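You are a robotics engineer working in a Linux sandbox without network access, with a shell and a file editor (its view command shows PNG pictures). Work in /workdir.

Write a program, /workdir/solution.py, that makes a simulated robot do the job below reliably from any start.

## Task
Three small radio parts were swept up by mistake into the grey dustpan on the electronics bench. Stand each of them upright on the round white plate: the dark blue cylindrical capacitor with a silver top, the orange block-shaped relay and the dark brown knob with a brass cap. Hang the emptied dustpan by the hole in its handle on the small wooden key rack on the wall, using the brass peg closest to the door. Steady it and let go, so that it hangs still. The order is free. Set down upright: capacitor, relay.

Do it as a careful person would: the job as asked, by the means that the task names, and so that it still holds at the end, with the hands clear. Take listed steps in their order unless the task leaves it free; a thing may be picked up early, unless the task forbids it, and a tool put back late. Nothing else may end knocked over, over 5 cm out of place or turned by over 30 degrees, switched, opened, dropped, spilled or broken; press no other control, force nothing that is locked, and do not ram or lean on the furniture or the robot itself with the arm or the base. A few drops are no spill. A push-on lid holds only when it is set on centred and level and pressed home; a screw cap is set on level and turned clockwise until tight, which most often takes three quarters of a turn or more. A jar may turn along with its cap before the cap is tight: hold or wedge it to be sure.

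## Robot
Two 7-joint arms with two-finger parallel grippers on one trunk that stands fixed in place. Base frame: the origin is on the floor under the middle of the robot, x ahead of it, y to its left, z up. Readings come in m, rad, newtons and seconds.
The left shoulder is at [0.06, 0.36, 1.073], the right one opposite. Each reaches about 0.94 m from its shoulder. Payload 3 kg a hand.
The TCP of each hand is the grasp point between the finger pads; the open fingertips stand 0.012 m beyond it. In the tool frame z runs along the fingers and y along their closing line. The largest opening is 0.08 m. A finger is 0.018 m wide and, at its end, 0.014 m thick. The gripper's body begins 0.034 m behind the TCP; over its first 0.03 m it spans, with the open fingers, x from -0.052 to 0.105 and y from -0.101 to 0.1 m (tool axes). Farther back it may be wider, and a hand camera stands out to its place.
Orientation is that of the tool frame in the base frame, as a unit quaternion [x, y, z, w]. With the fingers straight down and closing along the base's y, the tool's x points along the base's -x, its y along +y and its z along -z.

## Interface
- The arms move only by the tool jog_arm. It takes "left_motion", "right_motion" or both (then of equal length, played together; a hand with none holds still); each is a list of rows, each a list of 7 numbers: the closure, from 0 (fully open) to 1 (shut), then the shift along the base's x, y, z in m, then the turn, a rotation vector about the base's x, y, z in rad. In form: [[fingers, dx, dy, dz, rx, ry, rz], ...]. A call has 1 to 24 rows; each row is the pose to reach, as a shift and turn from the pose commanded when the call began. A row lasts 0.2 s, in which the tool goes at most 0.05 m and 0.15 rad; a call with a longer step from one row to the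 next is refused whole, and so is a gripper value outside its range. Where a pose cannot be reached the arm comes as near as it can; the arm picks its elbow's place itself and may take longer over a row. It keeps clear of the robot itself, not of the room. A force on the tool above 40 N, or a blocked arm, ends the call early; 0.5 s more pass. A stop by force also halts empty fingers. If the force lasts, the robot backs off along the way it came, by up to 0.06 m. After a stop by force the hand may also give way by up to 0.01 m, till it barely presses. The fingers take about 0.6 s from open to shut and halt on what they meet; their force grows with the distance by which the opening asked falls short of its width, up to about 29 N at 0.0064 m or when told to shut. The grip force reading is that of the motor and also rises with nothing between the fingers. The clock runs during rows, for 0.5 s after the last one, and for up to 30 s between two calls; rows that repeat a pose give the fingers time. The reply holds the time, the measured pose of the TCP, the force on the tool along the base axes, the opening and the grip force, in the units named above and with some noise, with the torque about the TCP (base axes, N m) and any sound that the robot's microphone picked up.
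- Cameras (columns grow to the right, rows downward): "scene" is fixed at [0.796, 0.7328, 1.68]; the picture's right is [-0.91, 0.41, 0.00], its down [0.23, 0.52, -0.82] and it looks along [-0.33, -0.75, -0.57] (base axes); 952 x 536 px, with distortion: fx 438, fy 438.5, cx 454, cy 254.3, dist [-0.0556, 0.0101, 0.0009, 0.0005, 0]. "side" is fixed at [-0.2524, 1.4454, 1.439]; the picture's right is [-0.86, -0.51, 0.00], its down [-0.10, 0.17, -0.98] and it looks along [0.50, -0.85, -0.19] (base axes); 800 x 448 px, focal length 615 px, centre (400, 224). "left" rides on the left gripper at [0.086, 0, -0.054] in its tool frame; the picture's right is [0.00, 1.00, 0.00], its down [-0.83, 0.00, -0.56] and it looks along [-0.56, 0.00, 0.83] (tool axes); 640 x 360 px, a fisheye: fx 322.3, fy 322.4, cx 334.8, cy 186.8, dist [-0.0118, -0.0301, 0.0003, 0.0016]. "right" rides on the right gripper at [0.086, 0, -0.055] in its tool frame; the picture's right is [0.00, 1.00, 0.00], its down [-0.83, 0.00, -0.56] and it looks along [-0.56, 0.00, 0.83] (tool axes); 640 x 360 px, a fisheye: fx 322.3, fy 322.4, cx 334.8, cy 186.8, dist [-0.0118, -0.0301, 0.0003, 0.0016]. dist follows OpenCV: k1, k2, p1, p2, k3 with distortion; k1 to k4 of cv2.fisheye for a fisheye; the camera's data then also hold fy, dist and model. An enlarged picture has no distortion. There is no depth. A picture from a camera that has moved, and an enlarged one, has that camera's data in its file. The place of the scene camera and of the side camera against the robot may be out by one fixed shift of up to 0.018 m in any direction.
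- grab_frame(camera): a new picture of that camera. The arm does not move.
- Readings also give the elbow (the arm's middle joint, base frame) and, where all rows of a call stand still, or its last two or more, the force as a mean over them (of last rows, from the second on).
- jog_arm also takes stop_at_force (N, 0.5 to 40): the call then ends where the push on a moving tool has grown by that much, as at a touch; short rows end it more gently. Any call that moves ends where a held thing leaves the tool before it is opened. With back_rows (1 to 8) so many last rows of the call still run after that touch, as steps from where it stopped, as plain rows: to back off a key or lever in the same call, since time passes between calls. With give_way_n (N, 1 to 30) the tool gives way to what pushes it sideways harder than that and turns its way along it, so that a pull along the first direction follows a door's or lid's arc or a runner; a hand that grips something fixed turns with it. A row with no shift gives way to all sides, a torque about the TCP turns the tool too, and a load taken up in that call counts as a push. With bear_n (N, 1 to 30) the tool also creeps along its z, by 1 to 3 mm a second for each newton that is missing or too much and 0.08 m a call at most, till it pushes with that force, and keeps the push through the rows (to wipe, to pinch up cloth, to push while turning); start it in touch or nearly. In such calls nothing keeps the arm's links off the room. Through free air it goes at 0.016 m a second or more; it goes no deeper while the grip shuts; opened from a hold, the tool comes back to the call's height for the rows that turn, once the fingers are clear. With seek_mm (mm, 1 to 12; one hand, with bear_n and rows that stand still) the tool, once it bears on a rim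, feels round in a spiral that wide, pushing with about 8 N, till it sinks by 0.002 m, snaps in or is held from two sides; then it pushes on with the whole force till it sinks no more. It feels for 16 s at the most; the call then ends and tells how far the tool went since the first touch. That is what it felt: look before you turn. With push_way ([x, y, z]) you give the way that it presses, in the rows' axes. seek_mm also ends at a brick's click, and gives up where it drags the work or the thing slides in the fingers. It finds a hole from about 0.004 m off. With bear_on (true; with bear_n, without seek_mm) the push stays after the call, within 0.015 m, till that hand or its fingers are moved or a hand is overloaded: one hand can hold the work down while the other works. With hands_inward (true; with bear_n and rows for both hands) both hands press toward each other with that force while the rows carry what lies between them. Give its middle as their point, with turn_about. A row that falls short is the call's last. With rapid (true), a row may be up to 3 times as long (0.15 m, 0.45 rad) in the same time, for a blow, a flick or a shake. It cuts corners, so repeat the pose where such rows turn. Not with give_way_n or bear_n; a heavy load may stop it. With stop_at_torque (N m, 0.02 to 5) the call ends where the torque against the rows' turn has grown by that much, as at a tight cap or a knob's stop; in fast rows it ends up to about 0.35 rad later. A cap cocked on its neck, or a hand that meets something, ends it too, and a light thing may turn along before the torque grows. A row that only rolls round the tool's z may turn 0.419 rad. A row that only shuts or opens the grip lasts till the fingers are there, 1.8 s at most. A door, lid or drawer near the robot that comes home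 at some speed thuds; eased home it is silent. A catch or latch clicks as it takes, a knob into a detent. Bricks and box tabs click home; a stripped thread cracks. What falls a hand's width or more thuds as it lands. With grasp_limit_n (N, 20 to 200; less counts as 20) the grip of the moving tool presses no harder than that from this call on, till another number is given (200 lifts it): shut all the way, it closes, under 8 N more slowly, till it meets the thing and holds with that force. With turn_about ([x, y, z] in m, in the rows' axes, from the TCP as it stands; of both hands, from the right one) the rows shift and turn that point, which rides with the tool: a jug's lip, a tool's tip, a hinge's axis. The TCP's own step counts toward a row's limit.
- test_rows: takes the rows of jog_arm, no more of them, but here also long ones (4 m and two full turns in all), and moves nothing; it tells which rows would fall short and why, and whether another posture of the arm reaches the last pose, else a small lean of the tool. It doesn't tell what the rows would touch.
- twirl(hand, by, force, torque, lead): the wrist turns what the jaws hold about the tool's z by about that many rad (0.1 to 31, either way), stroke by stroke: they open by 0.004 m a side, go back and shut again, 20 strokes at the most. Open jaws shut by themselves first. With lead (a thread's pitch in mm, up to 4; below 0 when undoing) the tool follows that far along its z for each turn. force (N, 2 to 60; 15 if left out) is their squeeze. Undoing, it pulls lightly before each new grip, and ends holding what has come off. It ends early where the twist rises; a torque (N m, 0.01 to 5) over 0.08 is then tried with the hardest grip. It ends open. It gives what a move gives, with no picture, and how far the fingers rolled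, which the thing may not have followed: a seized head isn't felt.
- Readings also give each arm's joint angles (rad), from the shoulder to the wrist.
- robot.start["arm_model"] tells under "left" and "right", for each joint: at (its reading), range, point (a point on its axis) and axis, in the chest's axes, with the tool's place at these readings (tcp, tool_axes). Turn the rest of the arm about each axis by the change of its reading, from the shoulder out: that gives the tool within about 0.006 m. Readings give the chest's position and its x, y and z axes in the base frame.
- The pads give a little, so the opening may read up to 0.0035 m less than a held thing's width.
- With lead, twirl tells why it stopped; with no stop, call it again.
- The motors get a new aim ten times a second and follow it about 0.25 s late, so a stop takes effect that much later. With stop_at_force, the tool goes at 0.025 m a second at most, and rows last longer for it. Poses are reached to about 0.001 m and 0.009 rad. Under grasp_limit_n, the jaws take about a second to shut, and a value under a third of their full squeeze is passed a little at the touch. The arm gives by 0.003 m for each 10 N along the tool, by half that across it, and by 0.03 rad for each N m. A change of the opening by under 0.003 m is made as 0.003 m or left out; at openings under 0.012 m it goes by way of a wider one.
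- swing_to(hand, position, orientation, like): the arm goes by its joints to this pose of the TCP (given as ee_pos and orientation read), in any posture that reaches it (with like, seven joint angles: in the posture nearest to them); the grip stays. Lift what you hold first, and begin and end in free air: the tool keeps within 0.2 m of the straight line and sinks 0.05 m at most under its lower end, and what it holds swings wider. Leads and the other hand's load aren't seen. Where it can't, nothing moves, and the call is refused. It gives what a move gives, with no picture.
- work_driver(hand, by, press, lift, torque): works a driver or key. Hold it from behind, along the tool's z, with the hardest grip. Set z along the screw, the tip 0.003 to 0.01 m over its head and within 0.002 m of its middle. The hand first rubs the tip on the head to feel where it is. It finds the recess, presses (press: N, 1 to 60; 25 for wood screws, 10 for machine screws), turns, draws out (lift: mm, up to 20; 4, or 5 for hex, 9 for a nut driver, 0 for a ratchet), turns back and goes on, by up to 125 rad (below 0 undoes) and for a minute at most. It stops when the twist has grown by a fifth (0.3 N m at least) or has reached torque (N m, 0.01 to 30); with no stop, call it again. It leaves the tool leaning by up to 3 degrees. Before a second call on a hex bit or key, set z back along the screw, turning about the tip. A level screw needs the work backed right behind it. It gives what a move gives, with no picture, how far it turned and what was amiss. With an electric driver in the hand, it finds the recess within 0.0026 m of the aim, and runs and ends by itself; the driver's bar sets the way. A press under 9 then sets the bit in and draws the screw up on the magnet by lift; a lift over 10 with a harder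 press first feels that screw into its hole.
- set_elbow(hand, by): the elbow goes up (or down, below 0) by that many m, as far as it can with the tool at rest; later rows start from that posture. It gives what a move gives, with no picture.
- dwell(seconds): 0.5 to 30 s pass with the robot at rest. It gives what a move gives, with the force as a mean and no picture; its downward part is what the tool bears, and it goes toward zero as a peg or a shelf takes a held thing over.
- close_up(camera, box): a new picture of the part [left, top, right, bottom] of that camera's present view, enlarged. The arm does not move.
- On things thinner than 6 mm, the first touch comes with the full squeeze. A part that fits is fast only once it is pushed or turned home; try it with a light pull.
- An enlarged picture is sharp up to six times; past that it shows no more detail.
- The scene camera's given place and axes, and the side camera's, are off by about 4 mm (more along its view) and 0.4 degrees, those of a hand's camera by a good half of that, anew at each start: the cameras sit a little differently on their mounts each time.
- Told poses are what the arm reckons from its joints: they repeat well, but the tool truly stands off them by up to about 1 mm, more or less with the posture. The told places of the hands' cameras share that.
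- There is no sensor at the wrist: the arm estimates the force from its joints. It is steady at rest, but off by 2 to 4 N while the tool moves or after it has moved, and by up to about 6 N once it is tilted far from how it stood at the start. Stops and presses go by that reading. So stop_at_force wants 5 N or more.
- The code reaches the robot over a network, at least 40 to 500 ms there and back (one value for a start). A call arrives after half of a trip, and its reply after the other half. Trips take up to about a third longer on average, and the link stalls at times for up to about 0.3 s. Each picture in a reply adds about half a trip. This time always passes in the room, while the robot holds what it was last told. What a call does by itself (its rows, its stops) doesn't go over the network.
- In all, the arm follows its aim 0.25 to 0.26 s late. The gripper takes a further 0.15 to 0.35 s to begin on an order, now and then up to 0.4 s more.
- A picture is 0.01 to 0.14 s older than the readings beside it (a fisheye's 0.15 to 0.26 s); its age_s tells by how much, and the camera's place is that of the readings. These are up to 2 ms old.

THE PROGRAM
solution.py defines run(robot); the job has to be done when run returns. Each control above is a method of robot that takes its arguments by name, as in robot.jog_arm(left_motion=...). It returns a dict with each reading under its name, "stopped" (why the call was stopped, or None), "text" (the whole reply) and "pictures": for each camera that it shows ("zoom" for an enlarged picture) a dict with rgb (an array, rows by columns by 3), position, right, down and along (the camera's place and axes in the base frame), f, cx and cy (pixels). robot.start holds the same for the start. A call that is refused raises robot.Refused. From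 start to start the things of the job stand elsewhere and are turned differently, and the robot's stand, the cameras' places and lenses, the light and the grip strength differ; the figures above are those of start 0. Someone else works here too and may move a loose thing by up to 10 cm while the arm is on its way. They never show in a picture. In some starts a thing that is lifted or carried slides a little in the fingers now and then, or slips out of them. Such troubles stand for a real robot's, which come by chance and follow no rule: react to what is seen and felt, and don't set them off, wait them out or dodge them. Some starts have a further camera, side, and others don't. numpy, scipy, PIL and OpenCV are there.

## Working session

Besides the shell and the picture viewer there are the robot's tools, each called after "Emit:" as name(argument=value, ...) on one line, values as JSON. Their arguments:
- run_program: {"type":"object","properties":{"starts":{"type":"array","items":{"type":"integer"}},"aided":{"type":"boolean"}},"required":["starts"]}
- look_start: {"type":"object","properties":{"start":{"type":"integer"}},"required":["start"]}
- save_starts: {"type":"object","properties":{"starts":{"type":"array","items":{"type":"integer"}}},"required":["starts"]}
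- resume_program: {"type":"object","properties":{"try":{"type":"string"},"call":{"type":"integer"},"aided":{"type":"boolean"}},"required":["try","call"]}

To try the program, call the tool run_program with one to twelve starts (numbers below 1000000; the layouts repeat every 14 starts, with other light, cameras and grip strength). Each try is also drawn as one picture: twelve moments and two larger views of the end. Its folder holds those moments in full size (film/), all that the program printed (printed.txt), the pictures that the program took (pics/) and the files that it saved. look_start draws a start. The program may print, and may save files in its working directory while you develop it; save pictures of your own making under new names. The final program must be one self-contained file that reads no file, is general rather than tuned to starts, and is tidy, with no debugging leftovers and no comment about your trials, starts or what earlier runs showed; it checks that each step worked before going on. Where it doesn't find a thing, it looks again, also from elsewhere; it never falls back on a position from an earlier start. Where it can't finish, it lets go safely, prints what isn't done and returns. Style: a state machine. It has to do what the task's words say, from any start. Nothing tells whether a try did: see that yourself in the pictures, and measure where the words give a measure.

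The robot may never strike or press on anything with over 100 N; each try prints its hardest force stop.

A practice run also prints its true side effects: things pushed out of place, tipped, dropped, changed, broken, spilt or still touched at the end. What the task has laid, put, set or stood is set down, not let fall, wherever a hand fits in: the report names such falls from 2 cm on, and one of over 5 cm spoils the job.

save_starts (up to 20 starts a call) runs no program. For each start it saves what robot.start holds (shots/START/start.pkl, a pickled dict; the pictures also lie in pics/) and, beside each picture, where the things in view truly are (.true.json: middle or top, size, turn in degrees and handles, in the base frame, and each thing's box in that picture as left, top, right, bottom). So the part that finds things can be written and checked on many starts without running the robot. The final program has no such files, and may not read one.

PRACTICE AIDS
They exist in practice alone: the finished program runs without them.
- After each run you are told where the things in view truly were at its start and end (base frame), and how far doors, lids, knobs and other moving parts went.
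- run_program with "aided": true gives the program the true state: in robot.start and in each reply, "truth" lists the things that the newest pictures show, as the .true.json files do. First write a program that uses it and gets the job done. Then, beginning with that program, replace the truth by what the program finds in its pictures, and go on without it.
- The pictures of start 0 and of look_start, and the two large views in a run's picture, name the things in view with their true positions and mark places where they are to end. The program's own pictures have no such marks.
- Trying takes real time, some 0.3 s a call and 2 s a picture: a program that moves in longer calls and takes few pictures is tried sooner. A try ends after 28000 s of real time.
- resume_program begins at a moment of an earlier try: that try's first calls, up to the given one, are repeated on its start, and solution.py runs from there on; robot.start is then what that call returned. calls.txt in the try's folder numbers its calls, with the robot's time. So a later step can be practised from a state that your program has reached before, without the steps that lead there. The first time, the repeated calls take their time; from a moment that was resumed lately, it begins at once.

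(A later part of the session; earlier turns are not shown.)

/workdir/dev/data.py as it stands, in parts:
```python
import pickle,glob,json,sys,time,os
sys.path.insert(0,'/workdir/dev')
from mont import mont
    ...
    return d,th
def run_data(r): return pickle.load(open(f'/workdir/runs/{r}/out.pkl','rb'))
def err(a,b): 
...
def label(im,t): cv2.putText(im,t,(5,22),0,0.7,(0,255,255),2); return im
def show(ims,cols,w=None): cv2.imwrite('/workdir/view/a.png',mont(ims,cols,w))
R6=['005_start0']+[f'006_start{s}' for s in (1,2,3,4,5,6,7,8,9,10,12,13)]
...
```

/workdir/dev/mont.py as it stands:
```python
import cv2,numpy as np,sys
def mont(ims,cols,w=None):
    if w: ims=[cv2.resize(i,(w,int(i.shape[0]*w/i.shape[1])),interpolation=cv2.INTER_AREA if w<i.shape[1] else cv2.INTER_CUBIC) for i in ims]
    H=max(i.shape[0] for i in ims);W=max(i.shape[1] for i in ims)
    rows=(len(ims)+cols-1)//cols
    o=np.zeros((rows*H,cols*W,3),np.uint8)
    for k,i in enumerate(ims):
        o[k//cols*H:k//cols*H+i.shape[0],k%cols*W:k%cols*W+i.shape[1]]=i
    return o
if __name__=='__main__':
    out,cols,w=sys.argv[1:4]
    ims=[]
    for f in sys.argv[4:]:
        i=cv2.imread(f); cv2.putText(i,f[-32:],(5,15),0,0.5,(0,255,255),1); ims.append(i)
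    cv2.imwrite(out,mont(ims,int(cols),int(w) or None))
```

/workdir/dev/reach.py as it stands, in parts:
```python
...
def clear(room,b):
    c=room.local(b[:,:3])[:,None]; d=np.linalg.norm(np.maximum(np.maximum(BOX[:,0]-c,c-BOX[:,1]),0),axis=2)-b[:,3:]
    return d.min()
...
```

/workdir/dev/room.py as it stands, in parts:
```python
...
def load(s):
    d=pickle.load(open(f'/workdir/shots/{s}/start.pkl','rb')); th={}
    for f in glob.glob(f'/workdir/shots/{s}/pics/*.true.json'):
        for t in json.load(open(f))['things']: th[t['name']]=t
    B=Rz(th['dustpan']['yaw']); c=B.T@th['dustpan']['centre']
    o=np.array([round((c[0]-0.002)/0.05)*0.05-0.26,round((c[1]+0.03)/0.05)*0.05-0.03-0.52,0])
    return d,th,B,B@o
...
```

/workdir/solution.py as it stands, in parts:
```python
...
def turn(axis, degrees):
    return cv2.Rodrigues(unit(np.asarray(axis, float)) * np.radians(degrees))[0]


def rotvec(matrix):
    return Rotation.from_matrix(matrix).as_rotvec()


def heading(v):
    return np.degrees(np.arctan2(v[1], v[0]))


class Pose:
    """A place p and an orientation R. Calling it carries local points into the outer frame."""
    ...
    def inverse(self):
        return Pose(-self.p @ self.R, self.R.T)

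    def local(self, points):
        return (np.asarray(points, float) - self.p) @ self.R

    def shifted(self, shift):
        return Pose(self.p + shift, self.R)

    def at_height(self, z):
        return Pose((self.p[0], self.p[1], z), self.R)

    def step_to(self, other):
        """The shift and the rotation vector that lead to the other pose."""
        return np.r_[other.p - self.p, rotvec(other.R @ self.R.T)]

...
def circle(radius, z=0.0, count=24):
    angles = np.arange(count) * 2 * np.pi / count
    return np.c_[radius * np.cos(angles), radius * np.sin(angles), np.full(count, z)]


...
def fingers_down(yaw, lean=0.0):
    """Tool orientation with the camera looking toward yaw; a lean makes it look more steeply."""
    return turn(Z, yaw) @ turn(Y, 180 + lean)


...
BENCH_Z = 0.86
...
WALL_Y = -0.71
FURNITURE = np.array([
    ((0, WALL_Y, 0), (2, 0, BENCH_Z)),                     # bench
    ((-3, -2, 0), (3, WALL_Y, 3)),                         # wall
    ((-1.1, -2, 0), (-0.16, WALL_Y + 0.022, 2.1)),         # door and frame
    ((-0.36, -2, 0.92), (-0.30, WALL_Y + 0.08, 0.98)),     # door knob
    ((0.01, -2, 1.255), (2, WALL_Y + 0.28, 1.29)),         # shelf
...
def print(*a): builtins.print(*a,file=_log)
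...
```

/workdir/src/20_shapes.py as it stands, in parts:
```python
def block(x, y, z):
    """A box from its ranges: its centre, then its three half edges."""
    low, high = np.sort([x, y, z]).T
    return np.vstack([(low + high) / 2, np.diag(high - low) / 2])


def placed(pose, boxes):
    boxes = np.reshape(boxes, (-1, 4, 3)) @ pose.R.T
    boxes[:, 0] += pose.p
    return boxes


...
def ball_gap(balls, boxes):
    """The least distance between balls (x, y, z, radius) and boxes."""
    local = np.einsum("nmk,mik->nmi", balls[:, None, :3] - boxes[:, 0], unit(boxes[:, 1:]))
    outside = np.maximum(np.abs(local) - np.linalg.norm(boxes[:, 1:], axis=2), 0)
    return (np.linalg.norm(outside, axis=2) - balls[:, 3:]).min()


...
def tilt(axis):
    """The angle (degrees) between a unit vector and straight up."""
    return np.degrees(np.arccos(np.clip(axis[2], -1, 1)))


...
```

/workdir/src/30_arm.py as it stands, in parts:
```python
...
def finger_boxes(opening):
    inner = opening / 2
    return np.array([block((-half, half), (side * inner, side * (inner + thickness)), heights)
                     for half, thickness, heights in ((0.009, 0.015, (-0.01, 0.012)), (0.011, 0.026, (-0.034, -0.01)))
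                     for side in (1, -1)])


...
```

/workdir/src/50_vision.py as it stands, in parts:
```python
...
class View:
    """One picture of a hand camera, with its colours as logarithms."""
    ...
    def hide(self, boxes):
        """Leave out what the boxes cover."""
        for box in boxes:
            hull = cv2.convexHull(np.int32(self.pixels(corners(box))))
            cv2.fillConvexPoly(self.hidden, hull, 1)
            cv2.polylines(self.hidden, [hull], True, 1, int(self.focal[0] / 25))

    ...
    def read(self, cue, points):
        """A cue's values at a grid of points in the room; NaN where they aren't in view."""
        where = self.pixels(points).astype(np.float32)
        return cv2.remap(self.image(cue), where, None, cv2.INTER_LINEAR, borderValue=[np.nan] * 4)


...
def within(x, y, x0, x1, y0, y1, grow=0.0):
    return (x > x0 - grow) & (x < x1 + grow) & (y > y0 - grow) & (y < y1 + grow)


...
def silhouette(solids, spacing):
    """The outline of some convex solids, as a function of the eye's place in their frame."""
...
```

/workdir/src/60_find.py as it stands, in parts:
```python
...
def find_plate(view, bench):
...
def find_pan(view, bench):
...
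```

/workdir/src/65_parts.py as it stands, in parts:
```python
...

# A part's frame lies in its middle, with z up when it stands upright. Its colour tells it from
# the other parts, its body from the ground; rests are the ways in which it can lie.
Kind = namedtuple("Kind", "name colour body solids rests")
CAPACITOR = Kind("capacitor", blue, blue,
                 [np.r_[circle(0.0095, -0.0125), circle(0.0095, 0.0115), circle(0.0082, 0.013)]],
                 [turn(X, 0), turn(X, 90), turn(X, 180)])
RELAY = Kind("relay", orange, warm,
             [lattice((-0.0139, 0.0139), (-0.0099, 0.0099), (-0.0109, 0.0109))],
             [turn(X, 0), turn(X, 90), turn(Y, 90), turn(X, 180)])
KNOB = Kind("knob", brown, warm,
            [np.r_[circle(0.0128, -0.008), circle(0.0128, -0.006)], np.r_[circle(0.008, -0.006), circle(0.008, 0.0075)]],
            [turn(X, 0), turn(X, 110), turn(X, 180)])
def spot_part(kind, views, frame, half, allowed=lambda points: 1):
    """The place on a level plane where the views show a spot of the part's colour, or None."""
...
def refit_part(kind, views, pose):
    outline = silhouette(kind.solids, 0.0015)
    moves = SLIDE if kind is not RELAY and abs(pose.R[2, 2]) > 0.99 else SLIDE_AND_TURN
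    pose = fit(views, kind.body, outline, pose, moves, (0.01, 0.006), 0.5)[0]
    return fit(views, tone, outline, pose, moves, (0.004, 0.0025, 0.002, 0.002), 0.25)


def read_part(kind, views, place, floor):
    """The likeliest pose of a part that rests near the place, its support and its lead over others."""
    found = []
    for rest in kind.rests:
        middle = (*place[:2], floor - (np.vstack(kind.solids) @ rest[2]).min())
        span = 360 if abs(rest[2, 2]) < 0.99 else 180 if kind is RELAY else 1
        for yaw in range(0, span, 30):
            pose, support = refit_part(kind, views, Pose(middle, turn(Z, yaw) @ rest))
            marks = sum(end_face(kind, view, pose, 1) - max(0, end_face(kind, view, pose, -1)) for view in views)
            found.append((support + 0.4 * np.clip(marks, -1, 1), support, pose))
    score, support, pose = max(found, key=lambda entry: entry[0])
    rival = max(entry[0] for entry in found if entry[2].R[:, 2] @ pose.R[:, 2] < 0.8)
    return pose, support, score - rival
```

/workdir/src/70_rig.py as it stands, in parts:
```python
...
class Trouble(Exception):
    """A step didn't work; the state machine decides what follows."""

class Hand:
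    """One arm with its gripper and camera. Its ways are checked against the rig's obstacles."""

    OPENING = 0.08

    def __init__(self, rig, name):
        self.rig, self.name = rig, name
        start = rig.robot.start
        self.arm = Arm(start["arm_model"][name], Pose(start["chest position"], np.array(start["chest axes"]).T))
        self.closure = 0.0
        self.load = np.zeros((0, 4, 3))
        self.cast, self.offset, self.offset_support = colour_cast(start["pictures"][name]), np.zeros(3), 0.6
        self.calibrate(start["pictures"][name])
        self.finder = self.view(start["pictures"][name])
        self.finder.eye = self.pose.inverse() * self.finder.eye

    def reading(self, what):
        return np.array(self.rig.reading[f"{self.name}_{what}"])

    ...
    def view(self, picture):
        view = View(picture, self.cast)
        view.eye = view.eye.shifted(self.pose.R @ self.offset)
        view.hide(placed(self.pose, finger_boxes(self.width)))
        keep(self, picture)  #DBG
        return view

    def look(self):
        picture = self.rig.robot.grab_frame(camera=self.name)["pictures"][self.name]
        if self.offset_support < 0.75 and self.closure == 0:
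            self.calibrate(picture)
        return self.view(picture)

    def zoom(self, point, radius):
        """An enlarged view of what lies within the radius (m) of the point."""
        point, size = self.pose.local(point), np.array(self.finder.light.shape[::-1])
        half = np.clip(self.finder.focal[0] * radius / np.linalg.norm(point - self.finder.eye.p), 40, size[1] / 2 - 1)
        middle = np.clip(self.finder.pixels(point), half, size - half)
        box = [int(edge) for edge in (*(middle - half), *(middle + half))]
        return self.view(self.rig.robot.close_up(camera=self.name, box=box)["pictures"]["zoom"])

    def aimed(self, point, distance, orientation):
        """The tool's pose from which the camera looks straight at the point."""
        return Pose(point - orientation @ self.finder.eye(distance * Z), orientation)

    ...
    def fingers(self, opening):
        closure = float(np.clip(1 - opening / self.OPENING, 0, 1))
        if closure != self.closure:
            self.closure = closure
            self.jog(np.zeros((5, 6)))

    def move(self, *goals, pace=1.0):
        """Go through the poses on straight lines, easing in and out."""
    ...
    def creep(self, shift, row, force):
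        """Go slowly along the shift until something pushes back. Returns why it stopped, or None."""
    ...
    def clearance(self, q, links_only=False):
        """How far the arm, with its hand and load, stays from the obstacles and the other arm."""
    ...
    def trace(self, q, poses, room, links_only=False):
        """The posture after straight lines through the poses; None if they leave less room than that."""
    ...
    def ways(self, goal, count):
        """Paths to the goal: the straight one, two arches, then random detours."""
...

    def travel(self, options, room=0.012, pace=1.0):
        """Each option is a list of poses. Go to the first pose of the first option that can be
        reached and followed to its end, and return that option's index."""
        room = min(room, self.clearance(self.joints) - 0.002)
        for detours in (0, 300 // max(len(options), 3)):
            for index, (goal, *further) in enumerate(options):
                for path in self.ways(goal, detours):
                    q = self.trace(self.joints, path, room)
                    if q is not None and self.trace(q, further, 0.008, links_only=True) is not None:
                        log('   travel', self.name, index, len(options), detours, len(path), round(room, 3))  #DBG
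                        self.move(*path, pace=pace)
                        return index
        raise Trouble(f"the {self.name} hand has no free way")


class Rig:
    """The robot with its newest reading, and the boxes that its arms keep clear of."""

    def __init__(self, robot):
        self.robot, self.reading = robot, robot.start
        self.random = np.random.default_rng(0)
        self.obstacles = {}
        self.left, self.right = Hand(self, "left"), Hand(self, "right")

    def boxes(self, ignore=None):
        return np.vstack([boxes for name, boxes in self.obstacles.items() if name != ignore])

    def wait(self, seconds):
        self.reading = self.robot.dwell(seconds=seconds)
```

```bash
cd /workdir; python - <<'E'
s=open('src/65_parts.py').read()
s=s.replace('''    return fit(views, tone, outline, pose, moves, (0.004, 0.0025, 0.002, 0.002), 0.25)
''','''    level, support = fit(views, tone, outline, pose, moves, (0.004, 0.0025, 0.002), 0.25)
    leaning, better = fit(views, tone, outline, level, np.eye(6)[[0, 1, 3, 4]], (0.0025, 0.002, 0.002), 0.25)
    better -= np.linalg.norm(level.step_to(leaning)[3:]) * 1.5
    return (leaning, better) if better > support else (level, support)
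''')
s=s.replace('''# A part's frame''','''# A part's frame''').replace('''Kind = namedtuple("Kind", "name colour body solids rests")
''','''class Kind:
    def __init__(self, name, colour, body, solids, rests):
        self.name, self.colour, self.body, self.solids, self.rests = name, colour, body, solids, rests
        self.points = np.vstack(solids)
        self.box = block(*zip(self.points.min(axis=0), self.points.max(axis=0)))


''').replace('np.vstack(kind.solids) @','kind.points @')
open('src/65_parts.py','w').write(s)
E
cat > src/80_job.py <<'E'


# ---------------------------------------------------------------- the job

class Job:
    """The state machine. Each state is a method that returns the next state, or None at the end."""

    PARTS = (RELAY, KNOB, CAPACITOR)
    LIFT = 0.062
    GRIP_HEIGHT = 0.0175
    # Overviews of the bench: the point looked at (bench frame), distance, yaw and lean.
    OVERVIEWS = [((0.15, -0.27), 0.4, 0, 20), ((0.16, -0.26), 0.4, -80, 15), ((0.3, -0.17), 0.35, -50, 15),
                 ((0.12, -0.5), 0.3, -40, 0), ((0.1, -0.12), 0.35, -120, 15)]

    def __init__(self, robot):
        self.rig = Rig(robot)
        self.hand = self.rig.left
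        self.bench = self.pan = self.plate = None
        self.part = self.grip = self.set_downs = None
        self.poses, self.stood, self.decoys = {}, set(), []
        self.hung = False
        self.tries = Counter()

    def run(self):
        state = self.find_bench
        while state:
            log('STATE', state.__name__, self.part and self.part.name, self.rig.reading['time_s'], round(time.process_time()))  #DBG
            try:
                state = state()
            except (Trouble, self.rig.robot.Refused) as trouble:
                print(f"{state.__name__}: {trouble}")
                log('TROUBLE', trouble)  #DBG
                state = self.back_off if self.may_try("recovery", 12) else None

    def may_try(self, what, times):
        self.tries[what] += 1
        return self.tries[what] <= times

    # ---- what is known of the bench

    def down(self, yaw, lean=0.0):
        return self.bench.R @ fingers_down(yaw, lean)

    def note(self, part, pose):
        self.poses[part] = pose
        self.rig.obstacles[part] = placed(pose, part.box)

    def forget(self, part):
        self.poses.pop(part, None)
        self.rig.obstacles.pop(part, None)
        self.stood.discard(part)

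    def from_plate(self, point):
        return np.linalg.norm((point - self.plate.p)[:2])

    def floor(self, point):
        """The height of whatever a part at that point rests on."""
        if self.from_plate(point) < PLATE_RADIUS:
            return np.interp(self.from_plate(point), (WELL_RADIUS, PLATE_RADIUS), (PLATE_WELL_Z, PLATE_RIM_Z))
        in_pan = not self.hung and within(*self.pan.local(point)[:2], 0, PAN_LENGTH - 0.01, -PAN_HALF, PAN_HALF)
        return BENCH_Z + PAN_FLOOR * in_pan

    def free_top(self, part, points):
        """Which points lie on the bench's free top, away from things mistaken for the part."""
        x, y, _ = np.moveaxis(self.bench.local(points), -1, 0)
        free = within(x, y, -0.02, 0.48, WALL_Y + 0.02, 0.02) & ~within(x, y, 0.24, 1, -1, WALL_Y + 0.375)
        for kind, place in self.decoys:
            if kind is part:
                free &= np.linalg.norm((points - place)[..., :2], axis=-1) > 0.02
        return free

    def look_over_bench(self, parts):
        """Find the plate, the pan and the parts, from as many overviews as it takes."""
        views, plates, pans = [], [], []
        for point, distance, yaw, lean in self.OVERVIEWS:
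            point = self.bench((*point, BENCH_Z))
            try:
                self.hand.travel([[self.hand.aimed(point, distance - nearer, self.down(yaw + swing, lean))]
                                  for nearer, swing in product((0, 0.06), (0, 20, -20))], room=0.02)
            except Trouble:
                continue
            views.append(self.hand.look())
            plates.append(find_plate(views[-1], self.bench))
            pans.append((None, 1) if self.hung else find_pan(views[-1], self.bench))
            (plate, plate_support), (pan, pan_support) = (max(seen, key=lambda f: f[1]) for seen in (plates, pans))
            log('   plate, pan', round(plates[-1][1], 2), round(pans[-1][1], 2))  #DBG
            frame = self.bench * Pose((0.2, -0.33, BENCH_Z + 0.015))
            places = {part: spot_part(part, views, frame, 0.36, lambda points: self.free_top(part, points))
                      for part in parts}
            found = plate_support > 0.55 and pan_support > 0.5
            if found and len(views) > 1 and all(place is not None for place in places.values()):
                break
        if not views or not found:
            raise Trouble("the plate or the dustpan isn't to be seen")
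        self.plate = plate
        self.rig.obstacles["plate"] = placed(plate, PLATE_BOXES)
        if not self.hung:
            self.pan = pan
            self.rig.obstacles["pan"] = placed(pan, PAN_BOXES)
        for part, place in places.items():
            if place is None or part not in self.poses or np.linalg.norm((place - self.poses[part].p)[:2]) > 0.012:
                self.forget(part)
                if place is not None:
                    self.note(part, Pose(place))
        check(self)  #DBG

    def park(self, hand):
        side = 1 if hand is self.rig.left else -1
        hand.travel([[Pose((x, side * y, 1.42), fingers_down(0))]
                     for x, y in ((0.3, 0.5), (0.3, 0.3), (0.22, 0.3), (0.25, 0.2))[side < 0:]], room=0.03)

    # ---- states: looking

    def find_bench(self):
        hands = (self.rig.left, self.rig.right)
        views = [hand.view(self.rig.robot.start["pictures"][hand.name]) for hand in hands]
        self.bench, support = find_bench(views)
        for yaw in (25, -50, 25):
            if support > 0.7:
                break
            for hand in hands:
                hand.move(Pose(hand.pose.p + 0.015 * Z, turn(Z, yaw) @ hand.pose.R @ turn(Y, 6)), pace=0.5)
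            self.bench, support = find_bench([hand.look() for hand in hands])
        log('   bench', round(support, 2))  #DBG
        if support <= 0.7:
            return None
        self.rig.obstacles["furniture"] = placed(self.bench, FURNITURE)
        middle = self.bench((0.15, -0.3, BENCH_Z))
        self.hand = min(hands, key=lambda hand: np.linalg.norm(hand.arm.points[1] - middle))
        return self.survey

    def survey(self):
        """Look over the bench and choose what to do next."""
        self.park(self.hand.other)
        self.hand.fingers(Hand.OPENING)
        self.look_over_bench(self.PARTS)
        if any(part not in self.poses for part in self.PARTS):
            self.decoys.clear()
            if len(self.stood) == len(self.poses):
                raise Trouble("a part isn't to be seen")
        return self.next_part() or None

    def next_part(self):
        self.part = next((part for part in self.PARTS if part in self.poses and part not in self.stood), None)
        return self.part and self.inspect

    def inspect(self):
        """Look closely at the part, from more sides if need be, until it's clear how it rests."""
        hand, part = self.hand, self.part
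        place, views, looked = self.poses[part].p, [], []
        yaws = [-20, -50, 10, -80, 40, -110, 70] if self.from_plate(place) < PLATE_RADIUS else [-80, -110, -50]
        yaws += [-140, -170, 100, 70, 40, 10, -20]
        while len(looked) < 4:
            yaws.sort(key=lambda yaw: -min([90] + [abs((yaw - before + 180) % 360 - 180) for before in looked]))
            choices = list(product(yaws, (0.18, 0.24)))
            looked.append(choices[hand.travel([[hand.aimed(place, far, self.down(yaw))] for yaw, far in choices])][0])
            views.append(hand.zoom(place, 0.055))
            spot = spot_part(part, views, Pose(place), 0.06)
            if spot is None:
                support = 0
                break
            pose, support, lead = read_part(part, views, spot, self.floor(spot))
            log('   read', part.name, looked, pose.p, round(tilt(pose.R[:, 2])), round(support, 2), round(lead, 2))  #DBG
            place = pose.p
            if support > 0.55 and lead > 0.2:
                break
        if support < 0.45:
            self.decoys.append((part, place))
            self.forget(part)
            raise Trouble(f"the {part.name} isn't where it seemed to be")
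        self.note(part, pose)
        check(self)  #DBG
        if tilt(pose.R[:, 2]) < 15 and self.from_plate(pose.p) < WELL_RADIUS - 0.012:
            self.stood.add(part)
            return self.next_part() or self.survey
        return self.pick

    # ---- planning for a part

    def grips(self, pose, leans):
        """Free grips on the part at that pose, as (tool pose, opening, gap to the obstacles)."""
        part, up = self.part, pose.R[:, 2]
        if part is not RELAY and abs(up[2]) > 0.9:
            yaws = heading(self.bench.R[:, 0]) + np.arange(0, 360, 20)
        else:
            yaws = heading(up if abs(up[2]) < 0.7 else pose.R[:, 0]) + np.arange(0, 360, 90)
        point = pose.p + 0.004 * up
        point[2] = max(self.floor(pose.p) + self.GRIP_HEIGHT, pose.p[2] + 0.004)
        grips = []
        for yaw, lean in product(yaws, leans):
            grip = Pose(point, fingers_down(yaw, lean))
            width = np.ptp(grip.local(pose(part.points))[:, 1])
            for opening in (width + 0.016, width + 0.007):
                gap = min(self.hand.gap(grip.shifted(rise * Z), opening, part) for rise in (0, 0.015, 0.03))
                if gap > 0.001:
                    grips.append(Grip(grip, opening, gap, lean))
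        return grips

    def awkwardness(self, tool):
        """How far (degrees) a tool pose is turned from the easiest one for work on the bench."""
        return np.degrees(np.linalg.norm(rotvec(tool.R @ self.down(-30).T)))

    def landings(self, pose, grip, spots, lean):
        """Free tool poses with that lean which set the part, taken by the grip, down on a spot."""
        held, landings = grip.pose.inverse() * pose, []
        for spot, yaw in product(spots, (0, -30, 30, -60, 60, -90, -120, 90, -150)):
            R = self.down(yaw, lean)
            lowest = (held(self.part.points) @ R[2]).min()
            tool = Pose(spot - R @ held.p, R).at_height(self.floor(spot) - lowest)
            if all(self.hand.gap(tool.shifted(rise * Z), grip.opening + 0.006, self.part) > 0.0015
                   for rise in (0.002, 0.03)):
                landings.append(tool)
            if len(landings) == 12:
                break
        return landings

    def roomy(self, spots, room):
        others = [pose.p for part, pose in self.poses.items() if part is not self.part]
        return [spot for spot in spots if all(np.linalg.norm((spot - other)[:2]) > room for other in others)]

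    def plate_spots(self):
        rings = [circle(0.036, count=3) @ turn(Z, -90), circle(0.04, count=12), [(0, 0, 0)]]
        spots = Pose(self.plate.p, self.bench.R)(np.vstack(rings))
        return self.roomy(spots, 0.052) or self.roomy(spots, 0.036)

    def spare_spots(self):
        """Level places, besides the plate, with room round them."""
        spots = self.bench([(x, y, BENCH_Z) for x in (0.15, 0.25, 0.36) for y in (-0.2, -0.12)])
        if not self.hung:
            spots = [*self.pan([(0.125, y, 0) for y in (0.015, -0.015, 0.045, -0.045)]),
                     *(spot for spot in spots if ball_gap(np.array([[*spot, 0.03]]), self.rig.obstacles["pan"]) > 0)]
        return [spot for spot in self.roomy(spots, 0.045) if self.from_plate(spot) > PLATE_RADIUS + 0.03]

    def plans(self, pose):
        """Pairs of a grip and the landings that go with it, the most useful first.

        An upright part goes to the plate. Any other is turned up by leaning the hand one way to take
        it and the other way to set it down; failing that it is shifted to where there is more room."""
        def ease(grip):
            return self.awkwardness(grip.pose) + 2 * abs(grip.lean) - 2e4 * min(grip.gap, 0.004) - 3e3 * grip.opening

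        upright = tilt(pose.R[:, 2]) < 25
        if not upright:
            held_up = lambda grip: grip.pose.R.T @ pose.R[:, 2]
            for first, second in ((-28, 46), (46, -28), (-20, 46), (-28, 38), (38, -28), (46, -20)):
                for grip in sorted(self.grips(pose, [first]), key=ease):
                    if tilt(fingers_down(0, second) @ held_up(grip)) < tilt(pose.R[:, 2]) - 55:
                        yield grip, self.landings(pose, grip, self.spare_spots() + self.plate_spots()[:3], second)
        for grip in sorted(self.grips(pose, (0, 20, -20)), key=ease):
            landings = self.landings(pose, grip, self.plate_spots() if upright else self.spare_spots(), grip.lean)
            if not upright:
                self.rig.random.shuffle(landings)
            yield grip, landings

    # ---- states: the parts

    def pick(self):
        hand, part, pose = self.hand, self.part, self.poses[self.part]
        if not self.may_try(part, 9):
            return None
        for grip, landings in self.plans(pose):
            above = grip.pose.shifted(self.LIFT * Z)
            way = landings and hand.way_to([[above, grip.pose]])
            if way and any(hand.trace(way.posture, [tool.shifted(self.LIFT * Z), tool], 0.01, links_only=True) is not None
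                           for tool in landings):
                break
        else:
            raise Trouble(f"there is no way to take the {part.name}")
        log('   grip', round(heading(self.bench.R.T @ grip.pose.R[:, 1]) - 90), grip[1:], len(landings))  #DBG
        hand.move(*way.path)
        hand.fingers(grip.opening)
        _, support = fit([hand.zoom(pose.p, 0.045)], tone, silhouette(part.solids, 0.0015), pose, SLIDE, (0.003, 0.003), 0.25)
        log('   still there', round(support, 2))  #DBG
        if support < 0.4:
            self.forget(part)
            return self.survey
        if hand.creep(grip.pose.p - hand.pose.p, 0.005, 9):
            raise Trouble(f"the fingers met something beside the {part.name}")
        hand.fingers(0)
        log('   width', hand.width)  #DBG
        if not 0.011 < hand.width < 0.033:
            hand.fingers(grip.opening)
            raise Trouble(f"the fingers missed the {part.name}")
        self.grip, self.taken_at, self.set_downs = grip, pose, landings
        self.forget(part)
        hand.load = placed(grip.pose.inverse() * pose, part.box)
        hand.move(above, pace=0.4)
        return self.carry

    def carry(self):
        """Bring the part over its landing and see that the plate or pan is still there."""
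        hand = self.hand
        self.landing = self.set_downs[hand.travel([[tool.shifted(self.LIFT * Z), tool] for tool in self.set_downs],
                                                  room=0.008, pace=0.7)]
        if self.from_plate(self.landing.p) < PLATE_RADIUS:
            plate, support = find_plate(hand.look(), self.bench)
            log('   plate again', (plate.p - self.plate.p) * 1e3, round(support, 2))  #DBG
            if support < 0.3 or self.from_plate(plate.p) > 0.008:
                self.look_over_bench([part for part in self.PARTS if part is not self.part])
                self.set_downs = self.landings(self.taken_at, self.grip, self.plate_spots(), self.grip.lean)
                if self.may_try("plate", 3):
                    return self.carry
        return self.set_down

    def set_down(self):
        hand = self.hand
        if hand.width < 0.008:
            raise Trouble(f"the {self.part.name} slipped out")
        hand.move(self.landing.shifted(0.022 * Z), pace=0.5)
        touched = hand.creep(-0.016 * Z, 0.003, 6) or hand.creep(-0.014 * Z, 0.001, 5)
        if touched and hand.pose.p[2] > self.landing.p[2] + 0.003:
            touched = hand.creep((self.landing.p[2] - 0.006 - hand.pose.p[2]) * Z, 0.001, 5)
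        log('   touch', (hand.pose.p - self.landing.p) * 1e3, hand.reading('wrist_force'), touched)  #DBG
        if not touched:
            raise Trouble(f"the {self.part.name} met no ground")
        self.note(self.part, self.landing * self.grip.pose.inverse() * self.taken_at)
        hand.fingers(self.grip.opening)
        hand.load = NO_BOXES
        hand.move(self.landing.shifted(self.LIFT * Z), pace=0.5)
        hand.fingers(Hand.OPENING)
        return self.inspect

    def back_off(self):
        hand = self.hand
        if hand.width < 0.008:
            hand.load = NO_BOXES
        if hand.pose.p[2] < BENCH_Z + 0.1:
            hand.move(hand.pose.at_height(BENCH_Z + 0.1), pace=0.5)
        return self.survey


def run(robot):
    Job(robot).run()
E
python - <<'E'
s=open('/workdir/src/70_rig.py').read()
a=s.index('    def travel'); b=s.index('class Rig')
s=s[:a]+'''    def way_to(self, options, room=0.012, detours=4):
        """Each option is a list of poses. Returns a way to the first pose of the first option that
        can be reached and followed to its end, or None."""
        room = min(room, self.clearance(self.joints) - 0.002)
        for index, (goal, *further) in enumerate(options):
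            if self.gap(goal, self.width) < room:
                continue
            for path in self.ways(goal, detours):
                q = self.trace(self.joints, path, room)
                if q is not None and self.trace(q, further, 0.008, links_only=True) is not None:
                    log('   way', self.name, index, len(options), detours, len(path), round(room, 3), q)  #DBG
                    return Way(index, path, q)
        return None

    def travel(self, options, room=0.012, pace=1.0):
        """Take the way to one of the options and return that option's index."""
        way = self.way_to(options, room) or self.way_to(options, room * 0.6, 200 // max(len(options), 3))
        if not way:
            raise Trouble(f"the {self.name} hand has no free way")
        self.move(*way.path, pace=pace)
        return way.option


'''+s[b:]
s=s.replace('''class Hand:''','''Way = namedtuple("Way", "option path posture")
Grip = namedtuple("Grip", "pose opening gap lean")
NO_BOXES = np.zeros((0, 4, 3))


class Hand:''').replace('self.load = np.zeros((0, 4, 3))','self.load = NO_BOXES')
open('/workdir/src/70_rig.py','w').write(s)
E
cat > dev/wrap.py <<'E'

import time, pickle, traceback
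np.set_printoptions(precision=3,suppress=True,linewidth=200)
_log=open('log.txt','w',buffering=1); _T={}; _out=[]; _state=['']
def log(*a):
    if a[0]=='STATE': _state[0]=' '.join(map(str,a[1:3]))
    print(*a,file=_log)
_N={'capacitor':'capacitor','relay':'relay','knob':'spare knob'}
def keep(hand,p):
    p=dict(p); p.update(truth=dict(_T),tool=(hand.pose.p,hand.pose.R),hand=hand.name,cast=hand.cast,offset=hand.offset,width=hand.width,state=_state[0],joints=hand.joints); _out.append(p); log('   pic',len(_out)-1)
def check(job):
    o=[]
    for part,pose in job.poses.items():
        t=_T.get(_N[part.name])
        if t: o+=[part.name,np.round((pose.p-t['centre'])*1e3),t['tilt']]
    if o: log('   check',*o)
class _Spy:
    def __init__(s,r): s.r=r; s.start=r.start; s.Refused=r.Refused; s.see(r.start); s.n=0
    def see(s,r):
        for t in r.get('truth',[]):
            if t['name'] not in ('capacitor','relay','spare knob','side plate','dustpan','right key peg'): continue
            o=_T.get(t['name'])
            if o and 'centre' in t and (np.linalg.norm(np.subtract(o['centre'],t['centre']))>0.0025): log('      moved',t['name'],t['centre'],t['yaw'],t['tilt'])
            _T[t['name']]=t
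    def __getattr__(s,n):
        def f(**k):
            r=getattr(s.r,n)(**k); s.n+=1; s.see(r)
            if r.get('stopped'): log('   STOP call',s.n,r['stopped'][:90],r.get('left_wrist_force'),r.get('right_wrist_force'))
            for l in r['text'].split('\n'):
                if 'sound' in l or 'thud' in l: log('   SOUND',l)
            return r
        return f
_run=run
def run(robot):
    try: _run(_Spy(robot))
    except Exception: log(traceback.format_exc()); print(traceback.format_exc()[-600:])
    finally: pickle.dump(_out,open('out.pkl','wb'))
E
cat > dev/build.sh <<'E'
#!/bin/bash
cd /workdir
if [ "$1" = final ]; then cat src/*.py | grep -v '#DBG' > solution.py; else cat src/*.py dev/wrap.py $1 > solution.py; fi
python -m py_compile solution.py; python -m pyflakes solution.py 2>/dev/null; wc -l solution.py
E
chmod +x dev/build.sh; dev/build.sh; df -h /workdir | tail -1
```

```text
1162 solution.py
/dev/vda        252G  2.3G   79G   3% /
```

Emit:
run_program(starts=[0,4], aided=true)

```text
start 0: the program ran to its end; ended at 269 s after 83 calls; force stops 0; side effects: none; picture: runs/010_start0/film.png
truly, at the start (base frame, m): capacitor middle [0.516, 0.262, 0.876], turned 135.0 degrees; side plate middle [0.668, 0.025, 0.87], turned 37.0 degrees; relay middle [0.6, 0.345, 0.876], turned 135.0 degrees; spare knob middle [0.544, 0.318, 0.872], turned 135.0 degrees; dustpan middle [0.518, 0.263, 0.892], turned 45.0 degrees; right key peg top [0.675, -0.264, 1.333], turned -135.0 degrees
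truly, at the end (base frame, m): capacitor middle [0.516, 0.262, 0.876], turned 135.0 degrees; side plate middle [0.668, 0.025, 0.87], turned 37.0 degrees; relay middle [0.643, 0.05, 0.877], turned 45.0 degrees; spare knob middle [0.544, 0.318, 0.872], turned 135.0 degrees; dustpan middle [0.518, 0.263, 0.892], turned 45.0 degrees; right key peg top [0.675, -0.264, 1.333], turned -135.0 degrees; test fan rotor middle [0.826, 0.234, 1.041], turned to -0.0 degrees (shut 0.0, open 360.0); supply switch middle [0.763, 0.276, 0.893], turned to -0.0 degrees (shut 0.0, open 50.0); supply voltage dial middle [0.815, 0.323, 0.915], turned to 0.0 degrees (shut 0.0, open 120.0); bench power supply middle [0.85, 0.203, 0.974], turned -135.0 degrees
truly, parts that move: test fan rotor turns from 0 (shut) to 360 (open) degrees: -0 at the start, -0 to -0 on the way, -0 at the end; supply switch turns from 0 (shut) to 50 (open) degrees: -0 at the start, -0 to -0 on the way, -0 at the end; supply voltage dial turns from 0 (shut) to 120 (open) degrees: 0 at the start, 0 to 0 on the way, 0 at the end; oscilloscope switch turns from 0 (shut) to 50 (open) degrees: -0 at the start, -0 to -0 on the way, -0 at the end; oscilloscope gain dial turns from 0 (shut) to 120 (open) degrees: 0 at the start, 0 to 0 on the way, 0 at the end; oscilloscope source dial turns from 0 (shut) to 90 (open) degrees: 0 at the start, 0 to 0 on the way, 0 at the end
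inspect: the left hand has no free way
inspect: the left hand has no free way
inspect: the left hand has no free way
inspect: the left hand has no free way
inspect: the left hand has no free way
inspect: the left hand has no free way
inspect: the left hand has no free way
inspect: the left hand has no free way
inspect: the left hand has no free way
inspect: the left hand has no free way
inspect: the left hand has no free way
inspect: the left hand has no free way
inspect: the left hand has no free way

start 4: the program ran to its end; ended at 211 s after 82 calls; force stops 0; side effects: none; picture: runs/010_start4/film.png
truly, at the start (base frame, m): capacitor middle [0.55, -0.08, 0.876], turned 90.0 degrees; side plate middle [0.499, -0.339, 0.87], turned -99.0 degrees; relay middle [0.669, -0.08, 0.876], turned 90.0 degrees; spare knob middle [0.61, -0.06, 0.872], turned 90.0 degrees; dustpan middle [0.552, -0.08, 0.892], turned 0.0 degrees; right key peg top [0.29, -0.564, 1.333], turned -180.0 degrees
truly, at the end (base frame, m): capacitor middle [0.55, -0.08, 0.876], turned 90.0 degrees; side plate middle [0.499, -0.339, 0.87], turned -99.0 degrees; relay middle [0.466, -0.357, 0.877], turned 120.0 degrees; spare knob middle [0.61, -0.06, 0.872], turned 90.0 degrees; dustpan middle [0.552, -0.08, 0.892], turned 0.0 degrees; right key peg top [0.29, -0.564, 1.333], turned -180.0 degrees; test fan rotor middle [0.75, -0.318, 1.041], turned to -0.0 degrees (shut 0.0, open 360.0); supply switch middle [0.735, -0.244, 0.893], turned to -0.0 degrees (shut 0.0, open 50.0); supply voltage dial middle [0.805, -0.248, 0.915], turned to 0.0 degrees (shut 0.0, open 120.0); bench power supply middle [0.745, -0.357, 0.974], turned -180.0 degrees
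truly, parts that move: test fan rotor turns from 0 (shut) to 360 (open) degrees: -0 at the start, -0 to -0 on the way, -0 at the end; supply switch turns from 0 (shut) to 50 (open) degrees: -0 at the start, -0 to -0 on the way, -0 at the end; supply voltage dial turns from 0 (shut) to 120 (open) degrees: 0 at the start, 0 to 0 on the way, 0 at the end; oscilloscope switch turns from 0 (shut) to 50 (open) degrees: -0 at the start, -0 to -0 on the way, -0 at the end; oscilloscope gain dial turns from 0 (shut) to 120 (open) degrees: 0 at the start, 0 to 0 on the way, 0 at the end; oscilloscope source dial turns from 0 (shut) to 90 (open) degrees: 0 at the start, 0 to 0 on the way, 0 at the end
inspect: the right hand has no free way
inspect: the right hand has no free way
inspect: the right hand has no free way
inspect: the right hand has no free way
inspect: the right hand has no free way
inspect: the right hand has no free way
inspect: the right hand has no free way
inspect: the right hand has no free way
inspect: the right hand has no free way
inspect: the right hand has no free way
inspect: the right hand has no free way
inspect: the right hand has no free way
inspect: the right hand has no free way
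```

```bash
cd /workdir; head -70 runs/010_start0/log.txt | grep -v pic; grep -E 'way|STATE' runs/010_start4/log.txt | head -24; python -c "
import pickle
d=pickle.load(open('shots/0/start.pkl','rb')); print(d['arm_model']['left']['range'])"
```

```text
calibrate left [ 1.503  0.817 -0.047] 0.88
calibrate right [-0.271  0.163  3.826] 0.86
STATE find_bench None 0.0 1
   bench 0.99
STATE survey None 0.0 2
   way right 2 3 66 2 0.018 [ 0.551 -0.689  0.064  1.754  0.046  2.076  0.623]
   way left 0 6 4 1 0.003 [ 0.056 -0.02   0.192  1.837  0.302  1.512  0.986]
   plate, pan 0.99 0.78
   spot relay [0.595 0.336 0.875] 0.24
   spot knob [0.544 0.31  0.875] 0.31
   spot capacitor [0.517 0.255 0.875] 0.13
   way left 0 6 33 1 0.012 [ 0.079 -0.116  0.185  1.931 -0.068  1.571 -0.343]
   plate, pan 0.72 0.87
   spot relay [0.599 0.34  0.875] 0.33
   spot knob [ 0.75  -0.145  0.875] 0.29
   spot capacitor [0.514 0.258 0.875] 0.1
   check relay [-1. -5. -1.] 4 knob [ 206. -463.    3.] 0 capacitor [-2. -4. -1.] 0
STATE inspect relay 16.4 4
   way left 0 20 4 1 0.012 [-0.028  0.071  0.054  2.266 -0.005  0.804 -0.583]
   spot relay [0.603 0.344 0.875] 0.5
   read relay [-80] [0.601 0.345 0.874] 9 0.76 0.4
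   check relay [ 1. -0. -2.] 4 knob [ 206. -463.    3.] 0 capacitor [-2. -4. -1.] 0
   way left 0 1 4 1 0.012 [ 0.05   0.152 -0.022  2.234  0.005  0.756  0.781]
   grip -2 (np.float64(0.04649800507228476), np.float64(0.0054999999999998765), 0) 12
   still there 0.81
   width 0.028
      moved relay [0.601, 0.345, 0.938] 134.0 4
STATE carry relay 37.4 5
   way left 0 12 4 2 0.008 [ 0.22   0.483  0.305  1.746 -0.173  0.939 -0.192]
      moved relay [0.629, 0.154, 0.949] 90.0 5
      moved relay [0.644, 0.051, 0.943] 46.0 5
   plate again [-0.929 -0.026  0.   ] 0.67
STATE set_down relay 45.3 5
      moved relay [0.643, 0.05, 0.903] 45.0 5
      moved relay [0.643, 0.05, 0.887] 45.0 5
      moved relay [0.642, 0.051, 0.878] 45.0 5
   STOP call 19 stopped in row 14 (left hand): the force on the tool changed by as much as was asked; the  [-0.4, 0.2, -0.3] [0.5, 1.8, -1.5]
   touch [-0.815 -0.051 -3.504] [-0.4  0.2 -0.3] stopped in row 14 (left hand): the force on the tool changed by as much as was asked; the commanded pose now lies on the row's line, as far along as the tool got
STATE inspect relay 60.4 5
TROUBLE the left hand has no free way
STATE back_off relay 60.4 8
STATE survey relay 65.0 8
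   way right 2 3 4 1 0.016 [ 0.531 -0.69   0.073  1.754  0.053  2.076  0.612]
   way left 0 6 4 2 0.006 [ 0.088 -0.02   0.162  1.837  0.302  1.512  0.987]
   plate, pan 0.99 0.77
   spot relay [0.648 0.047 0.875] 0.52
   spot knob [0.544 0.31  0.875] 0.32
   spot capacitor [0.517 0.255 0.875] 0.13
   way left 0 6 33 1 0.012 [ 0.112 -0.116  0.154  1.931 -0.071  1.572 -0.34 ]
   plate, pan 0.71 0.87
   spot relay [0.647 0.046 0.875] 0.52
   spot knob [ 0.748 -0.141  0.875] 0.3
   spot capacitor [0.513 0.26  0.875] 0.1
   check knob [ 206. -463.    3.] 0 capacitor [-2. -4. -1.] 0 relay [0. 0. 2.] 0
STATE inspect relay 77.7 10
TROUBLE the left hand has no free way
STATE back_off relay 77.7 14
STATE survey relay 77.7 14
STATE find_bench None 0.0 1
STATE survey None 0.0 2
   way left 2 4 50 2 0.018 [ 0.921 -0.896 -0.157  1.822 -0.152  2.204  0.731]
   way right 0 6 4 1 -0.017 [0.104 0.028 0.256 1.739 0.113 1.703 0.352]
   way right 0 6 4 1 0.015 [ 0.14  -0.033  0.279  1.888  0.279  1.234  1.723]
STATE inspect relay 16.0 4
   way right 0 20 4 1 0.012 [ 0.256  0.48   0.235  1.673 -0.128  1.003  1.925]
STATE pick relay 19.2 4
   way right 0 1 4 1 0.012 [ 0.153  0.419  0.302  1.952 -0.552  0.532  0.891]
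STATE carry relay 34.8 5
   way right 1 12 4 1 0.008 [-0.163 -0.297  0.214  2.834  0.674  0.357 -1.086]
STATE set_down relay 39.3 5
STATE inspect relay 51.7 5
TROUBLE the right hand has no free way
STATE back_off relay 51.7 9
STATE survey relay 56.5 9
   way left 2 4 4 1 0.017 [ 0.911 -0.895 -0.155  1.822 -0.15   2.203  0.725]
   way right 1 6 4 2 0.009 [-0.333  0.048  0.729  1.724 -0.016  1.731  0.047]
   way right 0 6 4 1 0.015 [-0.271 -0.041  0.681  1.887  0.297  1.238  1.711]
STATE inspect relay 67.7 10
TROUBLE the right hand has no free way
STATE back_off relay 67.7 14
STATE survey relay 67.7 14
   way left 2 4 4 1 0.017 [ 0.91  -0.895 -0.155  1.822 -0.15   2.203  0.724]
[[-2.86234, 2.86234], [-1.72788, 1.72788], [-2.86234, 2.86234], [0.10472, 3.03687], [-2.86234, 2.86234], [-0.57596, 3.12414], [-3.64774, 2.07694]]
```

```bash
cd /workdir; cat > dev/pics.py <<'E'
import pickle,sys,cv2,numpy as np
sys.path.insert(0,'/workdir/dev')
from mont import mont
cols,w=int(sys.argv[1]),int(sys.argv[2])
ims=[]
for a in sys.argv[3:]:
    r,ns=a.split(':'); d=pickle.load(open('/workdir/runs/'+r.replace('_','_start')+'/out.pkl','rb'))
    for n in ns.split(','):
        p=d[int(n)]; i=np.ascontiguousarray(p['rgb'][...,::-1]); cv2.putText(i,f"{r}:{n} {p['state']}",(5,20),0,0.7,(0,255,255),2); ims.append(i)
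if any(i.shape[0]==360 for i in ims): ims=[i if i.shape[0]==360 else cv2.copyMakeBorder(cv2.resize(i,(360,360),interpolation=cv2.INTER_AREA),0,0,140,140,0) for i in ims]
cv2.imwrite('/workdir/view/a.png',mont(ims,cols,w))
E
cat >> dev/data.py <<'E'
def pics(r): return pickle.load(open('/workdir/runs/'+r.replace('_','_start')+'/out.pkl','rb'))
def pview(p):
    v=View(p,p['cast']); t=Pose(*p['tool']); v.eye=v.eye.shifted(t.R@p['offset']); v.hide(placed(t,finger_boxes(p['width']))); return v
E
python dev/pics.py 3 640 010_0:4,5,8 010_4:4,5,8
```

```text
(no output)
```

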